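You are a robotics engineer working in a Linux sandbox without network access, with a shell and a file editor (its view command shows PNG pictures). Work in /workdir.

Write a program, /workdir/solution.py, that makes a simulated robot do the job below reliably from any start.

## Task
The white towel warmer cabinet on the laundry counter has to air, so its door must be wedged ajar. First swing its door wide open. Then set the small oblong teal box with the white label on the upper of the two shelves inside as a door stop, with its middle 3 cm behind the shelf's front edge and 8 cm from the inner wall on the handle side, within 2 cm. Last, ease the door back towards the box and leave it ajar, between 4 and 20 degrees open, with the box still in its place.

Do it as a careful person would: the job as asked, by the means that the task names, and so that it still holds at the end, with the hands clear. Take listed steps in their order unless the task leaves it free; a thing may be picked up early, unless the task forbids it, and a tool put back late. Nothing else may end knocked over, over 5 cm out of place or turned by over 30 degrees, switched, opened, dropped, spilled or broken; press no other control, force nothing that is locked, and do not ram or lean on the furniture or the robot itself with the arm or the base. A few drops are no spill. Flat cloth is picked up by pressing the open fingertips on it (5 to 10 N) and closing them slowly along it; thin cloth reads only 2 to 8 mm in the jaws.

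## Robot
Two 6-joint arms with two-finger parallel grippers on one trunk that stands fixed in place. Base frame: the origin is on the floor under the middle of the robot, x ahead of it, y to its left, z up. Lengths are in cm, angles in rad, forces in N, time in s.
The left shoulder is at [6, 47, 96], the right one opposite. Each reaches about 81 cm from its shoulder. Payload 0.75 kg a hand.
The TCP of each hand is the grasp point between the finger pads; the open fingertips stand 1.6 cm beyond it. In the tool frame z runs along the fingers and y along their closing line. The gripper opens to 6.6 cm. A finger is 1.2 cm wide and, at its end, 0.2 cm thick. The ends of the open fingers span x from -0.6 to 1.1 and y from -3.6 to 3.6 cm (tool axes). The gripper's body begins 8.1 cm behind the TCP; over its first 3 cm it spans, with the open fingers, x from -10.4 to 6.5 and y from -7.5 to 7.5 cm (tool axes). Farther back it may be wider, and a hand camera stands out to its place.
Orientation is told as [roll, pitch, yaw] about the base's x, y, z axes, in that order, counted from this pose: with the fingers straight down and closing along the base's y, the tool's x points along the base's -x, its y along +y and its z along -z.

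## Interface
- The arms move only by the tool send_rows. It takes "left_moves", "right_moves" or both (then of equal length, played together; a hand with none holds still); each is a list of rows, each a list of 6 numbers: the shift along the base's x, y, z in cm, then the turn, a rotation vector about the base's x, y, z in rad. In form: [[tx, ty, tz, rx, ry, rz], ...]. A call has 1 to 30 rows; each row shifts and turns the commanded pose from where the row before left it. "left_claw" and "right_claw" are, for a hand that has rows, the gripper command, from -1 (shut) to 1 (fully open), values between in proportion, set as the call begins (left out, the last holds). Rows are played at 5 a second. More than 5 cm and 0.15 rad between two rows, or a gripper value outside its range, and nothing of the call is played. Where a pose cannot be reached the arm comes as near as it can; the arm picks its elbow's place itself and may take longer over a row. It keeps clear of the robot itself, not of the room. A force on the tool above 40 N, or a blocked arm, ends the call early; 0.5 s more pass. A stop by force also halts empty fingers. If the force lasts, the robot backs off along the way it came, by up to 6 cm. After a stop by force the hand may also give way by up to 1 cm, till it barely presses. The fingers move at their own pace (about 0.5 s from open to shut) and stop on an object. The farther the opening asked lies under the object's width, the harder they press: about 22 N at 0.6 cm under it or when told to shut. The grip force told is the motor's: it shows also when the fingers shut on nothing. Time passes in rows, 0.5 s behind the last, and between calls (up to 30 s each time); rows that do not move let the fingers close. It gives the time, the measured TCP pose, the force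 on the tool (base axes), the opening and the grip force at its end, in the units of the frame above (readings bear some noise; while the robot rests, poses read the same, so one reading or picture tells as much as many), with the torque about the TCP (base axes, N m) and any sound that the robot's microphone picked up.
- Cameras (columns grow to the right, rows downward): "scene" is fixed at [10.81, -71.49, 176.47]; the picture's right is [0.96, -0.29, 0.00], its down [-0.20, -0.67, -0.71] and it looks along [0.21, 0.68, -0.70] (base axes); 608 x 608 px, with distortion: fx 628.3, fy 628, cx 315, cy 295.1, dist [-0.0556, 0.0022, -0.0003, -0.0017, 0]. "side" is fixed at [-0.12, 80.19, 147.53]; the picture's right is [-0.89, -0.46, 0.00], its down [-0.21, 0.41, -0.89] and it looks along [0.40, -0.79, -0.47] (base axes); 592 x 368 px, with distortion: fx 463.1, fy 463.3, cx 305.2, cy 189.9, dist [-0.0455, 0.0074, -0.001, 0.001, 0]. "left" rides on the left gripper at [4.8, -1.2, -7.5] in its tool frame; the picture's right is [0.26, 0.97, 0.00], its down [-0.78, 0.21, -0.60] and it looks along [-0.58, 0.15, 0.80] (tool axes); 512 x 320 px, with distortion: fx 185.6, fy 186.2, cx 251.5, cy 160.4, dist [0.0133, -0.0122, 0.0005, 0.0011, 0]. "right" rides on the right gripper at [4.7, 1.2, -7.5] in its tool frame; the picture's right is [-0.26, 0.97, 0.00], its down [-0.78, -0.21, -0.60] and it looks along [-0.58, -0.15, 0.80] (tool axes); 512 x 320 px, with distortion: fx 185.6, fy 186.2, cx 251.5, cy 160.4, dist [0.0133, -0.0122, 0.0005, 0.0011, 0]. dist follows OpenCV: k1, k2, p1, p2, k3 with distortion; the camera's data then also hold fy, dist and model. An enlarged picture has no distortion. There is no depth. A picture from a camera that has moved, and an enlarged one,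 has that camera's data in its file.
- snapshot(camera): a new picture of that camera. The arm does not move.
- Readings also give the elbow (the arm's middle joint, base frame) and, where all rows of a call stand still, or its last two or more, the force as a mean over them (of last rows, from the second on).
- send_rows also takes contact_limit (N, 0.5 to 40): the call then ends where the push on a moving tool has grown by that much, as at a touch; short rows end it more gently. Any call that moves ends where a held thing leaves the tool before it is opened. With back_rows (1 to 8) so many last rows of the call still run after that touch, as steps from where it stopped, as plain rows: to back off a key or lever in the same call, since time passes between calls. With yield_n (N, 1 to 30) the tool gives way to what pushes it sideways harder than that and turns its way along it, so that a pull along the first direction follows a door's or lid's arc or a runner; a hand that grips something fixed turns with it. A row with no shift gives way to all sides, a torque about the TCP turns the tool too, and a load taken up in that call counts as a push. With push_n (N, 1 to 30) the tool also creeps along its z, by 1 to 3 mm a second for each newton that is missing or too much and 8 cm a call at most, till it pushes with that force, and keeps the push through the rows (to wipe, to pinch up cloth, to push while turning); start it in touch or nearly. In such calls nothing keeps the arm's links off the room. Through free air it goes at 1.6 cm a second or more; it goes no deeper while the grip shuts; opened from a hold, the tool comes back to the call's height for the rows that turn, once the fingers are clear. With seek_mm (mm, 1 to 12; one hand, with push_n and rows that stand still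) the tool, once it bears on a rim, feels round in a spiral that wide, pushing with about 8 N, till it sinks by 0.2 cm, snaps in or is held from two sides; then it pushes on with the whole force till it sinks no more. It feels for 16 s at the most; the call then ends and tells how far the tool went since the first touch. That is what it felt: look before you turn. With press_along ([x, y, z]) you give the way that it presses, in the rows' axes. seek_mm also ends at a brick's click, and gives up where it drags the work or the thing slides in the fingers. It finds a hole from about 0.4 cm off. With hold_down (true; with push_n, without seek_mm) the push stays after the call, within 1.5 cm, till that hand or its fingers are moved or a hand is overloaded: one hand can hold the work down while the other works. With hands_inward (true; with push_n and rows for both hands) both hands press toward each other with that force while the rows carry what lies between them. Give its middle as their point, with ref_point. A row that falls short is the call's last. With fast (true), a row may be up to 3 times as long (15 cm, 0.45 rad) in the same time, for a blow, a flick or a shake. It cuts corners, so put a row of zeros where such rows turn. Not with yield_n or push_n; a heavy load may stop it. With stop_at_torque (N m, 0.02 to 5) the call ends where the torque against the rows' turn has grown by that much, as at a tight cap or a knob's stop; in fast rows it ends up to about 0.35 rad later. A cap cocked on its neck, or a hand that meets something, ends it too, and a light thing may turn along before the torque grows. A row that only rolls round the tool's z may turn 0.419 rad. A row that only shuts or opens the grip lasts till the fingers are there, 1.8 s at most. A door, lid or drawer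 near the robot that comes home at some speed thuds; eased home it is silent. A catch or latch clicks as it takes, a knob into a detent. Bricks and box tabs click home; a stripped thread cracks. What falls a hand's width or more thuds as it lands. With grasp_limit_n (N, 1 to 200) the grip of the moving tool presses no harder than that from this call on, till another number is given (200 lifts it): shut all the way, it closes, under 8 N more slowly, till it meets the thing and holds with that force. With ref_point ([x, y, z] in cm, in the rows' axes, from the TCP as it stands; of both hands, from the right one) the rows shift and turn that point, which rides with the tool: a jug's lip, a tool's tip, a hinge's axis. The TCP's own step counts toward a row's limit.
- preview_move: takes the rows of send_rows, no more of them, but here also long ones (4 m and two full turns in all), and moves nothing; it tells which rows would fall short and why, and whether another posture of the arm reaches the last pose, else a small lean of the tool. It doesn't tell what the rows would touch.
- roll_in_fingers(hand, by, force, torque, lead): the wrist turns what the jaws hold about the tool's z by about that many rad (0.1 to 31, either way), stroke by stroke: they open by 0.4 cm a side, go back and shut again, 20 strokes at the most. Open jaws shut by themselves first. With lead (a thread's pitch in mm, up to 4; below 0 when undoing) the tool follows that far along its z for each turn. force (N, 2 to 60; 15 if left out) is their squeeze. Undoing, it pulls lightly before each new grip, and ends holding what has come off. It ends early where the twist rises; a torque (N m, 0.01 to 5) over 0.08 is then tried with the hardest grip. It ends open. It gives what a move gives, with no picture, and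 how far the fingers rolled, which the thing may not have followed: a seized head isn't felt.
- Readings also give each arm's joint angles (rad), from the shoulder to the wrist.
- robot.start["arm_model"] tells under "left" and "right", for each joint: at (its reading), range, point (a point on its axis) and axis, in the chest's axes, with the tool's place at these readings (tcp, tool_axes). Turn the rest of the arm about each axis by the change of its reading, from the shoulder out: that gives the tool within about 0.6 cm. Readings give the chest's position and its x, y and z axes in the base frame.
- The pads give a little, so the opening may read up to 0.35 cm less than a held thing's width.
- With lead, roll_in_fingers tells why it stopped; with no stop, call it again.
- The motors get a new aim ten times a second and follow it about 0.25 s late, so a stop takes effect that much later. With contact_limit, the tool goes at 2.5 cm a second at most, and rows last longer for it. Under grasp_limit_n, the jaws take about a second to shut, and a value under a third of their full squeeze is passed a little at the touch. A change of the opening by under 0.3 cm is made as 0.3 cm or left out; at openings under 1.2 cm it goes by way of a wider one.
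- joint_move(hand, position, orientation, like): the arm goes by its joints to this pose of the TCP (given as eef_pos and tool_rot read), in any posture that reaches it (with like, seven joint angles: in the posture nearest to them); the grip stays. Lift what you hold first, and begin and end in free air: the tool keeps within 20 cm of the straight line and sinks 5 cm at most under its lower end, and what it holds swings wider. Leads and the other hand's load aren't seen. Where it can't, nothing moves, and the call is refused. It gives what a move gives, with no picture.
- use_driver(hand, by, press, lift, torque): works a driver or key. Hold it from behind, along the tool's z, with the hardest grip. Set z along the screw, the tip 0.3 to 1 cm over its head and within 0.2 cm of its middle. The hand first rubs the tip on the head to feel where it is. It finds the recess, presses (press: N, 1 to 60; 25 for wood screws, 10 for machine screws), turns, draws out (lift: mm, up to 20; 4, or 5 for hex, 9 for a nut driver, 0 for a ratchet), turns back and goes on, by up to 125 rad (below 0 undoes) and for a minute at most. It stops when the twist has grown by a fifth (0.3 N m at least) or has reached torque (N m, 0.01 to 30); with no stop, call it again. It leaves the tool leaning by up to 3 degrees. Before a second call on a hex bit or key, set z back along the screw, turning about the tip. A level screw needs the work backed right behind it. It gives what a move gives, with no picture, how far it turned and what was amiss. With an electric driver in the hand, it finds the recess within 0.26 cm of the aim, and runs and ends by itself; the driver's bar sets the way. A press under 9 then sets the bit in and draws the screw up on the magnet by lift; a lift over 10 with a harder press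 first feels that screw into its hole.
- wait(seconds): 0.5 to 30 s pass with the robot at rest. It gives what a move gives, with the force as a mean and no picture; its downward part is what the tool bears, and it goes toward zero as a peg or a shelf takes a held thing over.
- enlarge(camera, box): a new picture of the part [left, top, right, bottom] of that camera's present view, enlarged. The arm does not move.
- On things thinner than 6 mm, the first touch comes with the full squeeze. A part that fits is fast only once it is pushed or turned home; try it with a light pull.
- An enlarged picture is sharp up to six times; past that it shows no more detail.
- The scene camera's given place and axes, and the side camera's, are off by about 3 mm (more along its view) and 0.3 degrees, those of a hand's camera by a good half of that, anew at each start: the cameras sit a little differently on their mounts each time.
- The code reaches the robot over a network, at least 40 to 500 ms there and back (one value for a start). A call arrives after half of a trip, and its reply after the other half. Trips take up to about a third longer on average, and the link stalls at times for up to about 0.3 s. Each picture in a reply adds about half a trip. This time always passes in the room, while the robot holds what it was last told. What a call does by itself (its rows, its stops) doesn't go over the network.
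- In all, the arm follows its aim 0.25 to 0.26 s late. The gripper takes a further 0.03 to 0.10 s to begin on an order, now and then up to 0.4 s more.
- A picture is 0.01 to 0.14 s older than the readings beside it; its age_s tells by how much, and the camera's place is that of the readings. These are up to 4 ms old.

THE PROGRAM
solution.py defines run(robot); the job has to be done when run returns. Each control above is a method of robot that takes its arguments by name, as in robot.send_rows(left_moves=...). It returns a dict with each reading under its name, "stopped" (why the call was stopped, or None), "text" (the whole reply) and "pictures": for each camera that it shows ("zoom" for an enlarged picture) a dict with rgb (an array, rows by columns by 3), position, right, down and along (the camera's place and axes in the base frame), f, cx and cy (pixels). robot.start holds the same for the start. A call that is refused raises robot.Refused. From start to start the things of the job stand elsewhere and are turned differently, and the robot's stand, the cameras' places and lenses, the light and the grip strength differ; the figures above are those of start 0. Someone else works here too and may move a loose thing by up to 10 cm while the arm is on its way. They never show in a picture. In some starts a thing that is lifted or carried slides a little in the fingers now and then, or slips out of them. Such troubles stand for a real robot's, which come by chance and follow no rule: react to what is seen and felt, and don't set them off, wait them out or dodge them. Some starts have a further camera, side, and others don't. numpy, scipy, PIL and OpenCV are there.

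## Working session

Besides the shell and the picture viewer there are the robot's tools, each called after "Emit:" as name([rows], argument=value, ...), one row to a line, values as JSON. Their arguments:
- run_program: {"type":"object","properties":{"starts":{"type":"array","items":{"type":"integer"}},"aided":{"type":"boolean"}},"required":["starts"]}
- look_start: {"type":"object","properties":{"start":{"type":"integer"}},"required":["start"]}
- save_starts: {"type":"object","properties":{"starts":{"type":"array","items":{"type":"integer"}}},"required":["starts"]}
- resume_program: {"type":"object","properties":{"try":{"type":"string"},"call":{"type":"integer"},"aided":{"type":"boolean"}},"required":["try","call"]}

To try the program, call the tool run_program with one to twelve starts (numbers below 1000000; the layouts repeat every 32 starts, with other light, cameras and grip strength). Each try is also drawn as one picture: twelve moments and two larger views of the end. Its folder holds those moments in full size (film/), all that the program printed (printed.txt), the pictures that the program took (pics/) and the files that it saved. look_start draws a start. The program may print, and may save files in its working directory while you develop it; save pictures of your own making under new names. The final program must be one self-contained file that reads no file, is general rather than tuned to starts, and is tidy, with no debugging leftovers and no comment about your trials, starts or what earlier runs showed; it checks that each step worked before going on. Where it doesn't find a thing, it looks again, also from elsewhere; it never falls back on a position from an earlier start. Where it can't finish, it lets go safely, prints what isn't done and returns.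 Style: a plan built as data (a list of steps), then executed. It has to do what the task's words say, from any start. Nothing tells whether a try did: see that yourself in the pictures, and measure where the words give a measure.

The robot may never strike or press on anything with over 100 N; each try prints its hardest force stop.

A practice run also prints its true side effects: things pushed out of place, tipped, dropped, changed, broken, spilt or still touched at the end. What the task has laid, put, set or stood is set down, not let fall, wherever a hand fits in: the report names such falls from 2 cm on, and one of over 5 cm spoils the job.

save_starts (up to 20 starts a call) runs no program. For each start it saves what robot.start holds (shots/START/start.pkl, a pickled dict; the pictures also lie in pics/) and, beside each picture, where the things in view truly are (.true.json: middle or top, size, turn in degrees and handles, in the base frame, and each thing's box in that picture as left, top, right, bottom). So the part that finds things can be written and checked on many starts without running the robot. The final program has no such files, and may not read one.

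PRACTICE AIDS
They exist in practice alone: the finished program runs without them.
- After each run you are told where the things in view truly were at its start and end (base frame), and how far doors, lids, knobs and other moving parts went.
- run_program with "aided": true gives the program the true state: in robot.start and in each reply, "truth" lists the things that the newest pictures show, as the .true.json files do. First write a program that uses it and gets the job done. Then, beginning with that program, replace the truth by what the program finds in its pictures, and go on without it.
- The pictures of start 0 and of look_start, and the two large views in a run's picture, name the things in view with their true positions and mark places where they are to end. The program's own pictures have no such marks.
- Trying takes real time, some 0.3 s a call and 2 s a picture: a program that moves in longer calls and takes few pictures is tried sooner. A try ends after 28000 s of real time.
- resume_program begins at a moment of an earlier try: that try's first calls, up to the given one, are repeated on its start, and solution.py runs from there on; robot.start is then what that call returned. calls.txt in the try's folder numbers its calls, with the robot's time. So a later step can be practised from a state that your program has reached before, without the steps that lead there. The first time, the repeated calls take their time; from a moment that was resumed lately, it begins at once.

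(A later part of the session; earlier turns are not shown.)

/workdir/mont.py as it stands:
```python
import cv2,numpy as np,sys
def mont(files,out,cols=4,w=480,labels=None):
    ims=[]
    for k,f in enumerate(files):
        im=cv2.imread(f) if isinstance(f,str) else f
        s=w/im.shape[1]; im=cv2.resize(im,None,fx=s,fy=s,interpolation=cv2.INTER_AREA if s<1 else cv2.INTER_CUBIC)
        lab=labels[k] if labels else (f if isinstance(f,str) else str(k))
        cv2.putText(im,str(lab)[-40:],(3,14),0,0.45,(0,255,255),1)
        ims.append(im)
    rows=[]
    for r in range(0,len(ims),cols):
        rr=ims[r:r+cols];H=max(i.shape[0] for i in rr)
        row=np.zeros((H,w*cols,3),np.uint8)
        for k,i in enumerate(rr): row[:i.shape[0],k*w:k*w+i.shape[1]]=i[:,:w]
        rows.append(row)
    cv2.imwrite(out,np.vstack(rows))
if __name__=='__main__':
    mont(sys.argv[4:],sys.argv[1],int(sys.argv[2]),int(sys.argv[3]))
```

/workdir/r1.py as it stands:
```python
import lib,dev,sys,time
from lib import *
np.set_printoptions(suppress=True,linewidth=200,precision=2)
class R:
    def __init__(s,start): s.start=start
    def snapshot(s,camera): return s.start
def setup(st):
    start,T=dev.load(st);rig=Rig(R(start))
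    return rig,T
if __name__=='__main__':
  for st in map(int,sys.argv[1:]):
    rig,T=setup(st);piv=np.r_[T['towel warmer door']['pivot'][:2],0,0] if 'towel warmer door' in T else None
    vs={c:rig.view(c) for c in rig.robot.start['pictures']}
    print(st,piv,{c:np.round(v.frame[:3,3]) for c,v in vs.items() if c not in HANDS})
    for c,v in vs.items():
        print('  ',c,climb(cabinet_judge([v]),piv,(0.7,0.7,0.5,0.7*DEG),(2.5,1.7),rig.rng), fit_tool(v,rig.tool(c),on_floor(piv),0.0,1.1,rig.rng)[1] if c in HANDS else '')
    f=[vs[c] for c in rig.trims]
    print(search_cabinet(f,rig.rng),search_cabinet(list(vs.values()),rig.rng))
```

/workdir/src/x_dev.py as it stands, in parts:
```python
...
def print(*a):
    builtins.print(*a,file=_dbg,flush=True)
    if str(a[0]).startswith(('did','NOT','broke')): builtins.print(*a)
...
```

View /workdir/v/m.png

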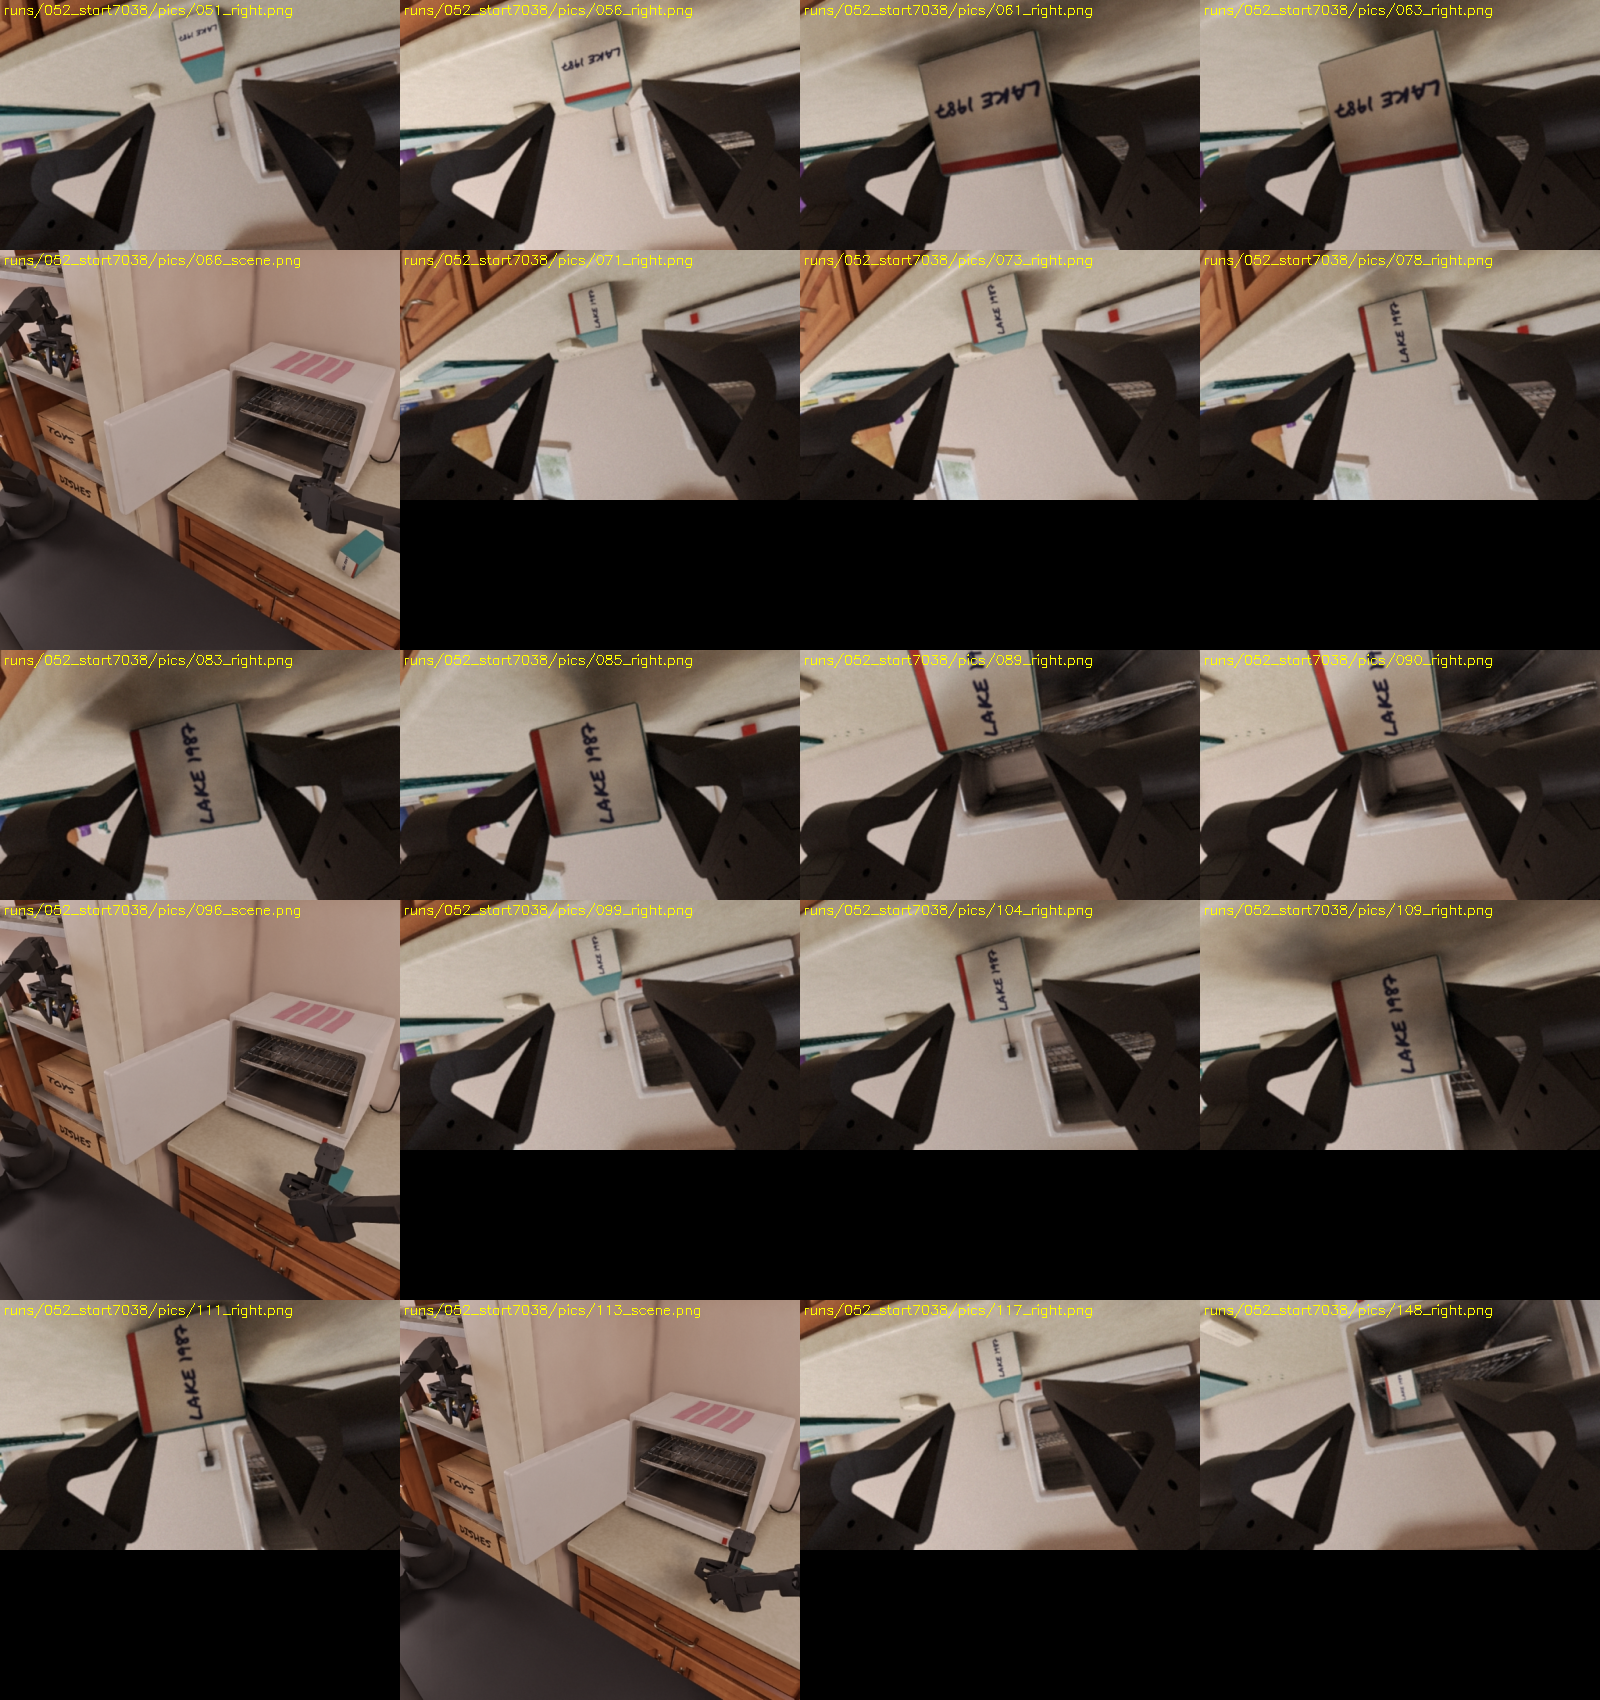

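```bash
cd /workdir && cp -r src src_bak7 && cat mklib.sh; for f in x_dev x_end x_drop x_held; do echo "#### $f"; cat src/$f.py; done; cat runs/052_start7038/pics/071_right.json | head -c 900; ls runs | tr '\n' ' ' | cut -c1-3000
```

```text
cd /workdir; cat src/a_head.py src/b_geom.py src/c_arm.py src/d_plan.py src/e_see.py src/f_rig.py src/g_job.py > lib.py
#### x_dev


import pickle,time
np.set_printoptions(suppress=True,linewidth=220)
import builtins
_dbg=open('debug.txt','w') if __name__!='solution' else None
def print(*a):
    builtins.print(*a,file=_dbg,flush=True)
    if str(a[0]).startswith(('did','NOT','broke')): builtins.print(*a)
def yaw_of(f): return np.arctan2(f[1,0],f[0,0])
class Spy:
    def __init__(s,r): s.r=r; s.start=r.start; s.Refused=r.Refused; s.truth={t['name']:t for t in r.start.get('truth',[])};s.n=0;s.log=[];s.last=r.start
    def __getattr__(s,n):
        def f(**k):
            o=getattr(s.r,n)(**k);s.n+=1
            for t in o.get('truth',[]): s.truth[t['name']]=t
            if 'time_s' in o: s.last=o
            if n=='send_rows':
                h='left' if 'left_moves' in k else 'right'
                ex=[l for l in o['text'].split('\n') if not l.startswith(('left','right','chest','time','stops so far'))]
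                print('   #%d t%.0f'%(s.n,o['time_s']),h[0],len(k[h+'_moves']),np.round(o[h+'_eef_pos'],1),'F',np.round(o[h+'_wrist_force']).astype(int),'w',o[h+'_grip_width'],o[h+'_gripper_force'],np.round(np.delete(o[h+'_joint angles'],2),1),ex or '')
            if n=='snapshot':
                s.log.append(dict(n=s.n,id=id(o['pictures'][k['camera']]),cam=k['camera'],reading={a:b for a,b in s.last.items() if a not in('pictures','text','truth')},pic=dict(o['pictures'][k['camera']],rgb=cv2.imencode('.png',o['pictures'][k['camera']]['rgb'])[1]),truth=dict(s.truth),fits=[]))
            return o
        return f
def _wrap(name,after):
    f=globals()[name]
    def g(*a,**k):
        r=f(*a,**k);after(r,*a,**k);return r
    globals()[name]=g
_run=run
def run(robot):
    spy=Spy(robot);J=[];depth=[0]
    if NO_SIDE: spy.start=dict(spy.start,pictures={k:v for k,v in spy.start['pictures'].items() if k!='side'})
    if 'hook' in globals(): hook(spy,J)
    init=Job.__init__
    def init2(s,r): init(s,r);J.append(s)
    Job.__init__=init2
    def entry(v): return next(e for e in spy.log[::-1] if e['id']==id(v.picture))
    def tbox():
        b=spy.truth.get('slide box');return b and (b['centre'],b['yaw'],b['tilt'])
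    def a_tool(r,view,tool,cab,angle,*a):
        c=change(tool,r[0]);print('  look #%d'%spy.n,c[:3].round(2),(c[3:]/DEG).round(1),'merit %.0f'%r[1])
        spy.log[-1]['fits'].append(('cab',r[0]@inv(tool)@view.frame,cab,angle,r[1]))
    def a_box(r,views,*a,**k):
        if len(a)>4: return
        mk=shown_box_marks(views[0],r[0],a[2]);tr=views[0].traced(r[0],mk[(mk[:,6]==EDGE)&(mk[:,7]==1)])
        print('  box #%d'%spy.n,r[0][:3,3].round(2),'yaw %.1f pitch %.1f'%(yaw_of(r[0])/DEG,-np.arcsin(r[0][2,0])/DEG),'merit %.0f traced %.2f'%(r[1],tr),tbox())
        entry(views[0])['fits'].append(('box',views[0].frame,r[0],0,r[1]))
    def a_grasp(r,view,*a):
        gp=r[0];b=J[0].rig.tool(J[0].hand)@inv(gp)
        print('  held #%d'%spy.n,gp[:3,3].round(2),'dip %.1f'%(np.arctan2(-gp[2,2],gp[0,2])/DEG),'->',b[:3,3].round(2),'yaw %.1f pitch %.1f'%(yaw_of(b)/DEG,-np.arcsin(b[2,0])/DEG),'merit %.0f'%r[1],tbox())
        spy.log[-1]['fits'].append(('box',view.frame,inv(gp),0,r[1]))
    _wrap('fit_grasp',a_grasp)
    def a_sbox(r,views,*a):
        print('  search box #%d'%spy.n,r[0] is not None and (r[0][:3,3].round(2),round(yaw_of(r[0])/DEG),round(np.arcsin(r[0][2,0])/DEG)),'merit %.0f'%r[1],tbox())
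        if r[0] is not None:
            for v in views: entry(v)['fits'].append(('box',v.frame,r[0],0,r[1]))
    def a_door(r,views,cab,ex):
        print('  door #%d %.1f lead %.0f expected %.1f true'%(spy.n,r[0]/DEG,r[1],ex/DEG),spy.truth.get('towel warmer door',{}).get('now'))
        for v in views: entry(v)['fits'].append(('cab',v.frame,cab,r[0],r[1]))
    _wrap('fit_tool',a_tool);_wrap('fit_box',a_box);_wrap('search_box',a_sbox);_wrap('fit_door',a_door)
    _wrap('search_cabinet',lambda r,*a:print('  cabinet',r[0][:2].round(2),round(r[0][3]/DEG,2),'merit %.0f lead %.0f'%r[1:],spy.truth.get('towel warmer door',{}).get('pivot')))
    _wrap('plan_push',lambda r,*a:print('  plan push %.1f'%r[0],r[1],r[2][:3],(r[2][3:]/DEG).round(),'%.0f'%(r[3]/DEG)))
    _wrap('plan_pick',lambda r,*a:print('  plan pick %.1f'%r[0][0],r[0][1],r[0][3][:3,3],'dip %.0f'%(np.arctan2(-r[0][3][2,2],r[0][3][0,2])/DEG),'turn',[np.allclose(r[0][2],x) for x in BOX_TURNS].index(True),'flat' if is_upright(r[1][0]) else 'STAND'))
    try: _run(spy)
    finally:
        pickle.dump(spy.log,open('log.pkl','wb'))
        print('END',{h:((a.offsets/DEG).round(1),(a.shoulder-a.mount).round(1)) for h,a in J[0].arms.items()},'cpu %.0f'%time.process_time())
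#### x_end
def hook(spy,J):
    state=dict(left=1)
    place0=Job.place_box
    def place(s):
        rig,h=s.rig,s.hand;box=s.box
        if state['left']>0 and box[2,3]<90:
            state['left']-=1
            T=lambda:(rig.view(h),rig.view('scene'),spy.truth.get('slide box'))[2]
            rig.follow(h,[shifted(box@s.grasp,(2,0,7.5))],1.0)
            for lim in (2.0,1.5,1.2,1.0):
                rig.send(h,np.zeros((6,6)),grasp_limit_n=lim);b=T()
                if b['tilt']>60 or rig.opening(h)<4: break
            rig.send(h,np.zeros((6,6)),grasp_limit_n=200);b=T()
            print('HOOK',lim,rig.tool(h)[:3,3].round(1),b['centre'],b['tilt'],rig.opening(h))
            if rig.opening(h)>4 and b['tilt']>60:
                for _ in range(2):
                    rig.follow(h,[moved(rig.tool(h),np.array([0,0,0,0,(90-b['tilt'])*DEG,0]))],1.0);b=T()
                rig.follow(h,[shifted(rig.tool(h),(0,0,86.4-b['centre'][2]))],1.0)
                s.let_go();b=T();print('HOOK stood',b['centre'],b['tilt']);return False
        return place0(s)
    PLAN[6]=PLAN[6]._replace(act=place)
#### x_drop
def hook(spy,J):
    import os
    rnd=np.random.default_rng(int.from_bytes(os.urandom(4),'big'))
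    state=dict(left=3,at=None,on=False)
    sd=Job.set_down;fo=Rig.follow
    def set_down(s,boxes):
        state['on']=state['left']>0 and boxes[0][2,3]>100
        state['at']=rnd.uniform(*DROP_RANGE)
        try: return sd(s,boxes)
        finally: state['on']=False
    def follow(s,hand,tools,step):
        j=J[0]
        if state['on'] and j.hand==hand:
            at=state['at'];part=None
            if len(tools)>5 and at<1: part=tools[:max(int(at*len(tools)),1)]
            elif len(tools)==1 and at>=1 and apart(s.tool(hand),tools[0])>8: part=[line(s.tool(hand),tools[0],21)[int((at-1)*20)]]
            if part is not None:
                fo(s,hand,part,step);state['on']=False;state['left']-=1
                print('DROP at %.2f'%at,apply(inv(j.cabinet),(s.tool(hand)@inv(j.grasp))[:3,3]).round(1))
                s.grip(hand,JAW_OPEN);s.grip(hand,0.0);return False
        return fo(s,hand,tools,step)
    Job.set_down=set_down;Rig.follow=follow
DROP_RANGE=(0.3,2.0)
#### x_held
def hook(spy,J):
    import os
    rnd=np.random.default_rng(int.from_bytes(os.urandom(4),'big'))
    out=[]
    def rec(s,tag):
        v=s.view_of_load()
        out.append(dict(tag=tag,n=spy.n,pic=dict(v.picture,rgb=cv2.imencode('.png',v.picture['rgb'])[1]),frame=v.frame,hidden=np.packbits(v.hidden),marks=s.marks,grasp=s.grasp,tool=s.rig.tool(s.hand),truth=spy.truth.get('slide box'),w=s.rig.opening(s.hand)))
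        print('REC',tag,spy.n,spy.truth.get('slide box')['centre'],spy.truth.get('slide box')['tilt'],s.rig.opening(s.hand))
    def place(s):
        rig,h=s.rig,s.hand;box=s.box;cur=s.grasp
        rec(s,'ref')
        for k in range(7):
            rig.follow(h,[box@cur],1.0)
            rig.grip(h,JAW_OPEN)
            t=spy.truth.get('slide box')
            along,up,dip=s.grasp[0,3]+rnd.uniform(-1.6,2.0),rnd.uniform(-0.2,3.0),np.arctan2(-s.grasp[2,2],s.grasp[0,2])+rnd.choice([0,0,rnd.uniform(0,35)])*DEG
            cur=pose((along,0,up),aim(0,dip))
            if s.arms[h].solve(box@cur)[1]<0.05: cur=pose((along,0,up),s.grasp[:3,:3])
            rig.follow(h,[box@cur],1.0);rig.settle(h,box@cur)
            if abs(rig.grip(h,0.0)-5.55)>0.5: continue
            swing=k>=4
            rig.follow(h,[shifted(box@cur,(0,0,rnd.uniform(3,6.5) if swing else 4))],1.0)
            if swing:
                rig.send(h,np.zeros((8,6)),grasp_limit_n=2);rig.send(h,np.zeros((6,6)),grasp_limit_n=200)
            rec(s,'low%d'%k)
            if abs(rig.opening(h)-5.55)>0.5: break
            high=s.cabinet@pose(BOX_GOAL+(-17,0,rnd.uniform(0,4)))@s.grasp
            rig.follow(h,[shifted(box@cur,(0,0,10)),high],2.5);rec(s,'high%d'%k)
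            rig.follow(h,[shifted(box@cur,(0,0,10))],2.5)
            if abs(rig.opening(h)-5.55)>0.5: break
        rig.follow(h,[box@cur],1.0);rig.grip(h,JAW_OPEN);s.hold(None,None)
        pickle.dump(out,open('held.pkl','wb'))
        return True
    PLAN[6]=PLAN[6]._replace(act=place);del PLAN[7:]
{"position": [22.53, -21.41, 91.34], "right": [0.4254, 0.8714, 0.2443], "down": [-0.1099, -0.2182, 0.9697], "along": [0.8983, -0.4394, 0.003], "f": 185.6, "cx": 251.5, "cy": 160.4, "fy": 186.2, "dist": [0.0133, -0.0122, 0.0005, 0.0011, 0], "model": "radial", "age_s": 0.04}003_start0 004_start26 005_start0 005_start26 006_start0 007_start0 008_start0 009_start0 009_start26 010_start26 011_start26 012_start26 013_start26 014_start26 015_start26 016_start1 016_start26 016_start29 016_start8 017_start10 017_start2 017_start3 017_start4 017_start5 017_start6 017_start7 017_start9 018_start11 018_start12 018_start13 018_start14 018_start15 018_start16 018_start17 018_start4 019_start18 019_start19 019_start20 019_start21 019_start22 019_start23 019_start24 019_start25 019_start27 019_start28 019_start30 019_start31 021_start12 021_start16 021_start20 021_start21 021_start23 021_start26 021_start27 021_start29 021_start5 021_start8 022_start0 022_start1 022_start2 022_start3 022_start7 022_start8 023_start2016 023_start2017 023_start2018 023_start2019 023_start2020 023_start2021 023_start2022 023_start2023 023_start2024 023_start2025 023_start2026 023_start2027 024_start2028 024_start2029 024_start2030 024_start2031 024_start2032 024_start2033 024_start2034 024_start2035 024_start2036 024_start2037 025_start2038 025_start2039 025_start2040 025_start2041 025_start2042 025_start2043 025_start2044 025_start2045 025_start2046 025_start2047 026_start2016 026_start2017 026_start2018 026_start2027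 026_start2038 026_start2044 027_start2018 027_start2021 027_start2024 027_start2027 027_start2033 027_start2038 028_start3008 028_start3009 028_start3010 028_start3016 029_start4000 029_start4001 029_start4002 029_start4003 029_start4004 029_start4005 029_start4006 029_start4007 029_start4008 029_start4009 029_start4010 029_start4011 030_start2021 030_start4000 030_start4001 030_start4002 030_start4008 030_start4011 031_start2021 031_start4001 031_start4004 031_start4005 031_start4008 031_start4011 032_start5024 032_start5025 032_start5026 032_start5027 032_start5028 032_start5029 032_start5030 032_start5031 032_start5032 032_start5033 032_start5034 032_start5035 041_start5031 041_start6013 041_start6038 041_start6053 041_start6055 041_start6057 041_start6070 041_start6215 041_start6217 041_start6240 041_start6248 041_start6301 042_start6015 042_start6023 042_start6047 042_start6079 042_start6087 042_start6111 042_start6176 042_start6181 042_start6185 042_start6245 042_start6304 042_start6311 043_start7008 043_start7009 043_start7010 043_start7011 043_start7012 043_start7013 043_start7014 043_start7015 043_start7016 043_start7017 043_start7018 043_start7019 044_start4000 044_start4001 044_start4002 044_start4004 044_start4005 044_start4008 045_start4000 045_start4003 045_start4005 045_start4006 045_start4007 045_start4008 045_start4009 045_start4010 046_start6047 046_start7020 046_start7021 046_start7022 046_start7023 046_start7024 046_start7025 046_start7026 046_start7027 046_start7028 046_start7029 046_start7030 047_start7023 048_start7023 049_start7023 050_start7023 051_start7023 052_start7031 052_start7032 052_start7033 052_start7034 052_start7035 052_start7036 052_start7037 052_start7038 052_start7039 052_start7040 052_start7041 
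```

```bash
cd /workdir && cat dev.py | head -80; echo ------; cat r6.py | head -80; echo -----; cat sim.py | head -60; grep -l "did not work" runs/04[0-9]_*/printed.txt runs/052_*/printed.txt | tr '\n' ' '
```

```text
import pickle,json,glob,numpy as np,os,cv2
def load(i):
    s=pickle.load(open(f'shots/{i}/start.pkl','rb'))
    T={}
    for f in glob.glob(f'shots/{i}/pics/*.true.json'):
        for t in json.load(open(f))['things']: T[t['name']]=t
    return s,T
def loadpic(f):
    p=json.load(open(f.replace('.png','.json')))
    p={k:(np.array(v) if isinstance(v,list) else v) for k,v in p.items()}
    p['rgb']=cv2.imread(f)[:,:,::-1].copy();return p
def proj(p,X):
    d=np.asarray(X,float)-p['position']
    z=d@p['along'];x=d@p['right']/z;y=d@p['down']/z
    if 'dist' in p:
        k1,k2,p1,p2,k3=p['dist'];r2=x*x+y*y;g=1+r2*(k1+r2*(k2+r2*k3))
        x,y=x*g+2*p1*x*y+p2*(r2+2*x*x),y*g+p1*(r2+2*y*y)+2*p2*x*y
    return np.stack([x*p['f']+p['cx'],y*p.get('fy',p['f'])+p['cy']],-1)
def ray(p,uv):
    K=np.array([[p['f'],0,p['cx']],[0,p.get('fy',p['f']),p['cy']],[0,0,1]])
    n=cv2.undistortPoints(np.array(uv,float).reshape(-1,1,2),K,np.array(p.get('dist',np.zeros(5)),float)).reshape(-1,2)
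    d=n[:,:1]*p['right']+n[:,1:]*p['down']+p['along']
    return d/np.linalg.norm(d,axis=1,keepdims=True)
def ortho(p,org,a,b,ra,rb,s):
    A,B=np.meshgrid(np.arange(ra[0],ra[1],np.sign(ra[1]-ra[0])/s),np.arange(rb[0],rb[1],np.sign(rb[1]-rb[0])/s))
    X=np.array(org,float)+A[...,None]*np.array(a)+B[...,None]*np.array(b)
    uv=proj(p,X).astype(np.float32)
    im=cv2.remap(p['rgb'],uv[...,0],uv[...,1],cv2.INTER_CUBIC).astype(np.float32)
    H,W=p['rgb'].shape[:2]
    bad=(uv[...,0]<0)|(uv[...,1]<0)|(uv[...,0]>W-1)|(uv[...,1]>H-1)
    im[bad]=np.nan
    return im
def grid(im,ra,rb,s,step=5):
    im=np.nan_to_num(im).clip(0,255).astype(np.uint8)[:,:,::-1].copy()
    for v in range(-200,200,step):
        x=int(round((v-ra[0])*s*np.sign(ra[1]-ra[0])))
        if 0<=x<im.shape[1]: cv2.putText(im,str(v),(x+2,10),0,0.35,(0,255,255));im[::4,x]=(255,0,0)
        y=int(round((v-rb[0])*s*np.sign(rb[1]-rb[0])))
        if 0<=y<im.shape[0]: cv2.putText(im,str(v),(0,y-2),0,0.35,(0,255,255));im[y,::4]=(255,0,0)
    return im
------
from r1 import *
import os,json
from multiprocessing import Pool
def one(a):
    st,cams=a
    start,T=dev.load(st)
    start['pictures']={k:v for k,v in start['pictures'].items() if k in (*cams,*HANDS)}
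    if len(start['pictures'])<3: return
    rig=Rig(R(start));piv=np.array(T['towel warmer door']['pivot'][:2]);rng=rig.rng
    views=rig.fixed_views();t=time.time()
    b,m,l=search_cabinet(views,[(rig.view(h),rig.tool(h)) for h in HANDS],rng)
    fits=[climb(cabinet_judge(views),p,(2,2,0,3*DEG),(2.5,1.7),rng,120) for p in [np.r_[piv,0,0]]]
    return '%4.1f %4.0f %4.0f [%5.1f %5.1f %5.1f] fixed-only %.1f %.0f  %d L%d %s %.0fs'%(np.linalg.norm(b[:2]-piv),m,l,*(b[:2]-piv),b[3]/DEG,np.linalg.norm(fits[0][0][:2]-piv),fits[0][1],st,st%32,cams,time.time()-t)
if __name__=='__main__':
    sts=[(int(s),sys.argv[1].split(',')) for s in sys.argv[2:]]
    with Pool(2) as p:
        for r in p.imap(one,sts):
            if r: print(r,flush=True)
-----
"""Kinematic dry run of the whole plan with perfect senses: prints routes' clearances."""
import lib,dev,sys,time
from lib import *
np.set_printoptions(suppress=True,linewidth=200,precision=2)
class Dry(Job):
    def __init__(s,st):
        start,truth=dev.load(st)[:2];s.start=start
        class R:pass
        r=R();r.start=dict(start);Job.__init__(s,r);g=s.rig
        g.reading={k:v for k,v in start.items() if k!='pictures'}
        def follow(hand,tools,step):
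            arm=g.arms[hand];q=arm.solve(np.array(tools))[0]
            g.reading[hand+'_joint angles']=np.insert(q[-1]*arm.senses,2,0);return True
        def grip(hand,o):
            g.reading[hand+'_grip_width']=o or s.width;return o or s.width
        route=g.route
        def route2(hand,target,blocks,care):
            t=time.time();w=route(hand,target,blocks,care);arm=g.arms[hand]
            if w is None: print('    no route',hand,care,'%.1fs'%(time.time()-t));return w
            q=arm.solve(w)[0];wall=arm.gaps(q,g.opening(hand),[(s.cabinet,c) for c in WALLS],False).min()
            print('   ',hand,'care',care,'to',w[-1][:3,3],'len %.0f'%np.linalg.norm(np.diff(w[:,:3,3],axis=0),axis=1).sum(),'zmax %.0f q3min %.2f q5min %.2f room %.2f wall %.1f'%(w[:,2,3].max(),q[:,2].min(),q[:,4].min(),arm.room(q).min(),wall),'%.1fs'%(time.time()-t));return w
        g.follow,g.grip,g.route=follow,grip,route2;s.width=1.0;g.fixed_views=lambda:[]
    def look(s,hand): return 1
    def look_at_door(s,e,*v): s.angle=e;return True
    def track_box(s,h,d): return True
    def check_grasp(s): return s.hand is not None
    def lift_box(s,hand):
        t=s.rig.tool(hand);s.hold(hand,squared(inv(s.box)@t));s.rig.follow(hand,[shifted(t,x) for x in way_out(s.cabinet,s.box)],1);return True
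if __name__=='__main__':
  import json,glob
  for st in map(int,sys.argv[1:]):
    j=Dry(st);T={}
    for f in glob.glob('shots/%d/**/*.true.json'%st,recursive=True):
        d=json.load(open(f))
        for t in (d if isinstance(d,list) else d.get('things',[])): T[t['name']]=t
    j.cabinet=pose((*T['towel warmer door']['pivot'][:2],0));j.box=pose(T['slide box']['centre']) if 'slide box' in T else j.cabinet@pose((-15,-47,83.75))
    print('start',st,j.cabinet[:2,3])
    for f,w in ((j.unlatch,1),(j.swing_wide,0),(j.check_open,0),(j.pick_box,5.6),(j.place_box,5.6),(j.check_box,0),(j.ease_door,0),(j.check_gap,0),(j.clear_hands,0)):
        j.width=w;r=f();print('  ',f.__name__,r,'%.0f'%(j.angle/DEG),'box yaw %.0f'%(np.arctan2(j.box[1,0],j.box[0,0])/DEG))
runs/041_start6057/printed.txt runs/041_start6240/printed.txt runs/041_start6248/printed.txt runs/042_start6047/printed.txt runs/042_start6079/printed.txt runs/042_start6087/printed.txt runs/042_start6185/printed.txt runs/042_start6311/printed.txt runs/043_start7011/printed.txt runs/043_start7013/printed.txt runs/044_start4000/printed.txt runs/044_start4002/printed.txt runs/044_start4004/printed.txt runs/044_start4005/printed.txt runs/044_start4008/printed.txt runs/045_start4000/printed.txt runs/045_start4003/printed.txt runs/045_start4005/printed.txt runs/045_start4006/printed.txt runs/045_start4007/printed.txt runs/045_start4008/printed.txt runs/045_start4009/printed.txt runs/045_start4010/printed.txt runs/046_start7023/printed.txt runs/046_start7025/printed.txt runs/046_start7026/printed.txt runs/046_start7028/printed.txt runs/046_start7030/printed.txt runs/052_start7032/printed.txt runs/052_start7035/printed.txt runs/052_start7038/printed.txt 
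```

```bash
cd /workdir && for r in 046_start7025 046_start7026 046_start7030 052_start7032 052_start7035; do echo $r; ls runs/$r/pics/*.png | xargs -n1 basename | sed 's/.png//' | tr '\n' ' '; echo; done
python - <<'E'
import glob,os
from mont import mont
fs=[];lb=[]
for r in "046_start7025 046_start7026 046_start7030 052_start7032 052_start7035".split():
    al=sorted(glob.glob(f'runs/{r}/pics/*.png'))
    hs=[f for f in al if ('left' in f or 'right' in f) and 44<=int(os.path.basename(f)[:3])][:14]
    hs=hs+[hs[-1]]*(14-len(hs))
    fs+=hs;lb+=[r[-4:]+' '+os.path.basename(f) for f in hs]
mont(fs,'v/m.png',7,256,lb)
E
```

```text
046_start7025
000_left 000_right 000_scene 000_side 001_scene 002_side 003_left 004_right 007_right 009_right 012_right 024_scene 025_side 034_scene 035_side 038_scene 039_side 044_right 045_scene 046_side 047_scene 048_side 051_right 053_right 056_scene 057_side 060_right 062_right 065_right 070_right 072_right 076_right 078_right 082_right 088_right 089_scene 090_side 099_scene 100_side 102_scene 103_side 111_scene 112_side 115_scene 116_side 120_right 121_scene 122_side 124_scene 125_side 
046_start7026
000_left 000_right 000_scene 000_side 001_scene 002_side 003_left 004_right 007_right 009_right 012_right 024_scene 025_side 034_scene 035_side 039_scene 040_side 046_right 047_scene 048_side 049_scene 050_side 053_right 055_right 058_right 063_right 065_right 068_scene 069_side 073_right 075_right 078_right 083_right 085_right 090_right 092_right 096_right 106_right 107_scene 108_side 119_scene 120_side 122_scene 123_side 131_scene 132_side 135_scene 136_side 140_right 141_scene 142_side 144_scene 145_side 
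046_start7030
000_left 000_right 000_scene 001_scene 002_left 003_right 006_left 008_left 011_left 023_scene 031_scene 034_scene 039_left 040_scene 041_scene 044_left 046_left 049_scene 053_right 056_right 058_right 063_right 065_right 066_right 070_right 073_right 079_scene 085_left 088_left 090_left 095_left 097_left 100_left 103_left 106_left 113_left 114_scene 126_scene 129_scene 132_right 133_scene 134_scene 
052_start7032
000_left 000_right 000_scene 000_side 001_scene 002_side 003_left 004_right 007_right 009_right 012_right 024_scene 025_side 034_scene 035_side 039_scene 040_side 044_right 045_scene 046_side 047_scene 048_side 051_right 053_right 056_scene 057_side 060_right 062_right 065_right 070_right 072_right 073_right 077_right 079_right 085_scene 086_side 088_right 091_right 093_right 098_right 100_right 104_right 106_right 110_right 115_right 117_scene 118_side 128_scene 129_side 131_scene 132_side 138_scene 139_side 142_scene 143_side 145_right 146_scene 147_side 150_scene 151_side 
052_start7035
000_left 000_right 000_scene 000_side 001_scene 002_side 003_left 004_right 007_right 009_right 012_right 024_scene 025_side 034_scene 035_side 038_scene 039_side 043_right 044_scene 045_side 046_scene 047_side 050_right 052_right 055_scene 056_side 059_right 061_right 064_right 069_right 071_right 075_right 077_right 081_right 089_right 090_scene 091_side 103_scene 104_side 106_scene 107_side 114_scene 115_side 118_scene 119_side 122_right 123_scene 124_side 126_scene 127_side 
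```

View /workdir/v/m.png

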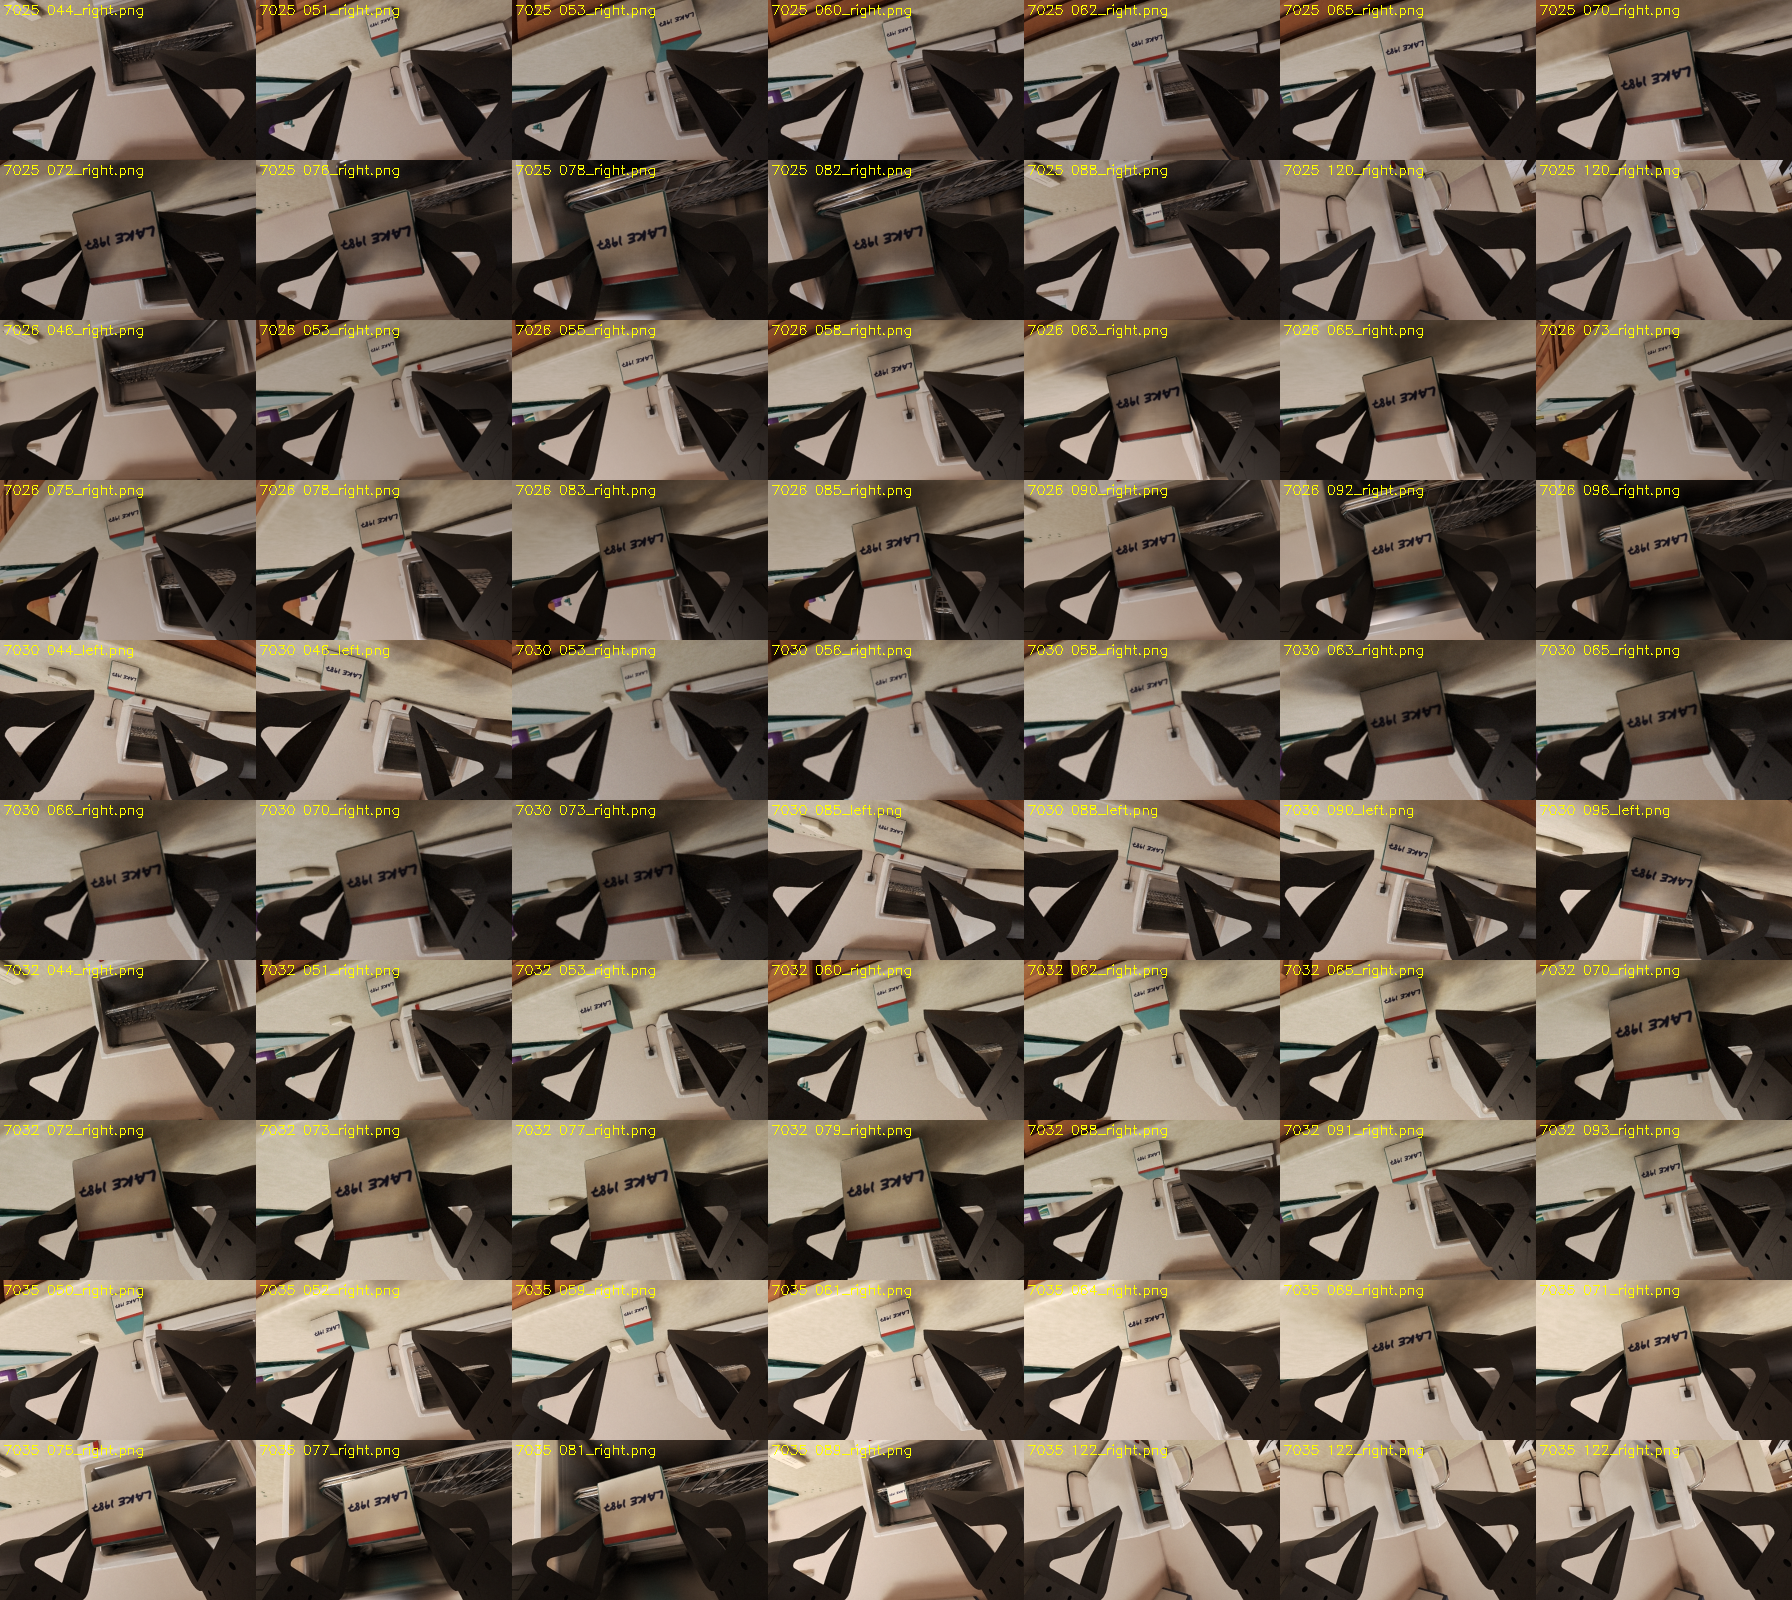

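```bash
cd /workdir && cat > solution.py <<'E'
import numpy as np
def run(robot):
    print(robot.start["right_eef_pos"], robot.start["right_tool_rot"])
    robot.send_rows(right_moves=[[-0.3,0,1.5,0,0,0]]*10)
    robot.send_rows(right_moves=[[-0.6,-1.2,0,0,0,-0.08]]*18)
    r=robot.send_rows(right_moves=[[0,0,0.3,-0.06,0,0]]*12)
    print(r["right_eef_pos"], r["right_tool_rot"], r["right_grip_width"])
    robot.snapshot(camera="scene")
    robot.snapshot(camera="side")
E
```

```text
(no output)
```

Emit:
resume_program(try="052_start7038", call=107)

```text
start 7038: the program ran to its end; ended at 217 s after 5 calls; force stops 0; side effects: slide box tipped; slide box is still touched; picture: runs/053_start7038/film.png
truly, at the start (base frame, cm): towel warmer door middle [61.3, -1.1, 100.9], turned to 0.0 degrees (shut 0.0, open 110.0); slide box middle [43.5, -29.0, 83.7], turned -90.0 degrees
truly, at the end (base frame, cm): towel warmer door middle [39.0, 20.6, 100.9], turned to 96.2 degrees (shut 0.0, open 110.0); slide box middle [30.2, -46.8, 108.5], turned -93.0 degrees; top towel warmer shelf top [75.8, -1.0, 100.8], turned -90.0 degrees; wrapped soap middle [60.0, -47.0, 82.4], turned -180.0 degrees
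truly, parts that move: towel warmer door turns from 0 (shut) to 110 (open) degrees: 0 at the start, 0 to 96.2 on the way, 96.2 at the end; towel warmer switch turns from -7 (shut) to 7 (open) degrees: -7 at the start, -7 to -7 on the way, -7 at the end; cleaning top drawer slides from 0 (shut) to 360 (open) mm: 0 at the start, 0 to 0 on the way, 0 at the end
[42.86, -23.28, 85.34] [0.025, -0.923, 0.007]
[29.65, -44.18, 105.81] [-2.433, -1.457, 1.019] 5.43
```

```bash
cd /workdir && cp solution_v4.py solution.py; ls -d runs/053*; ls runs/053*/pics
```

```text
runs/053_start7038
133_right.json
133_right.png
137_scene.json
137_scene.png
138_side.json
138_side.png
```

```bash
cd /workdir && python mont.py v/m.png 2 700 runs/053_start7038/pics/137_scene.png runs/053_start7038/pics/138_side.png
```

```text
(no output)
```

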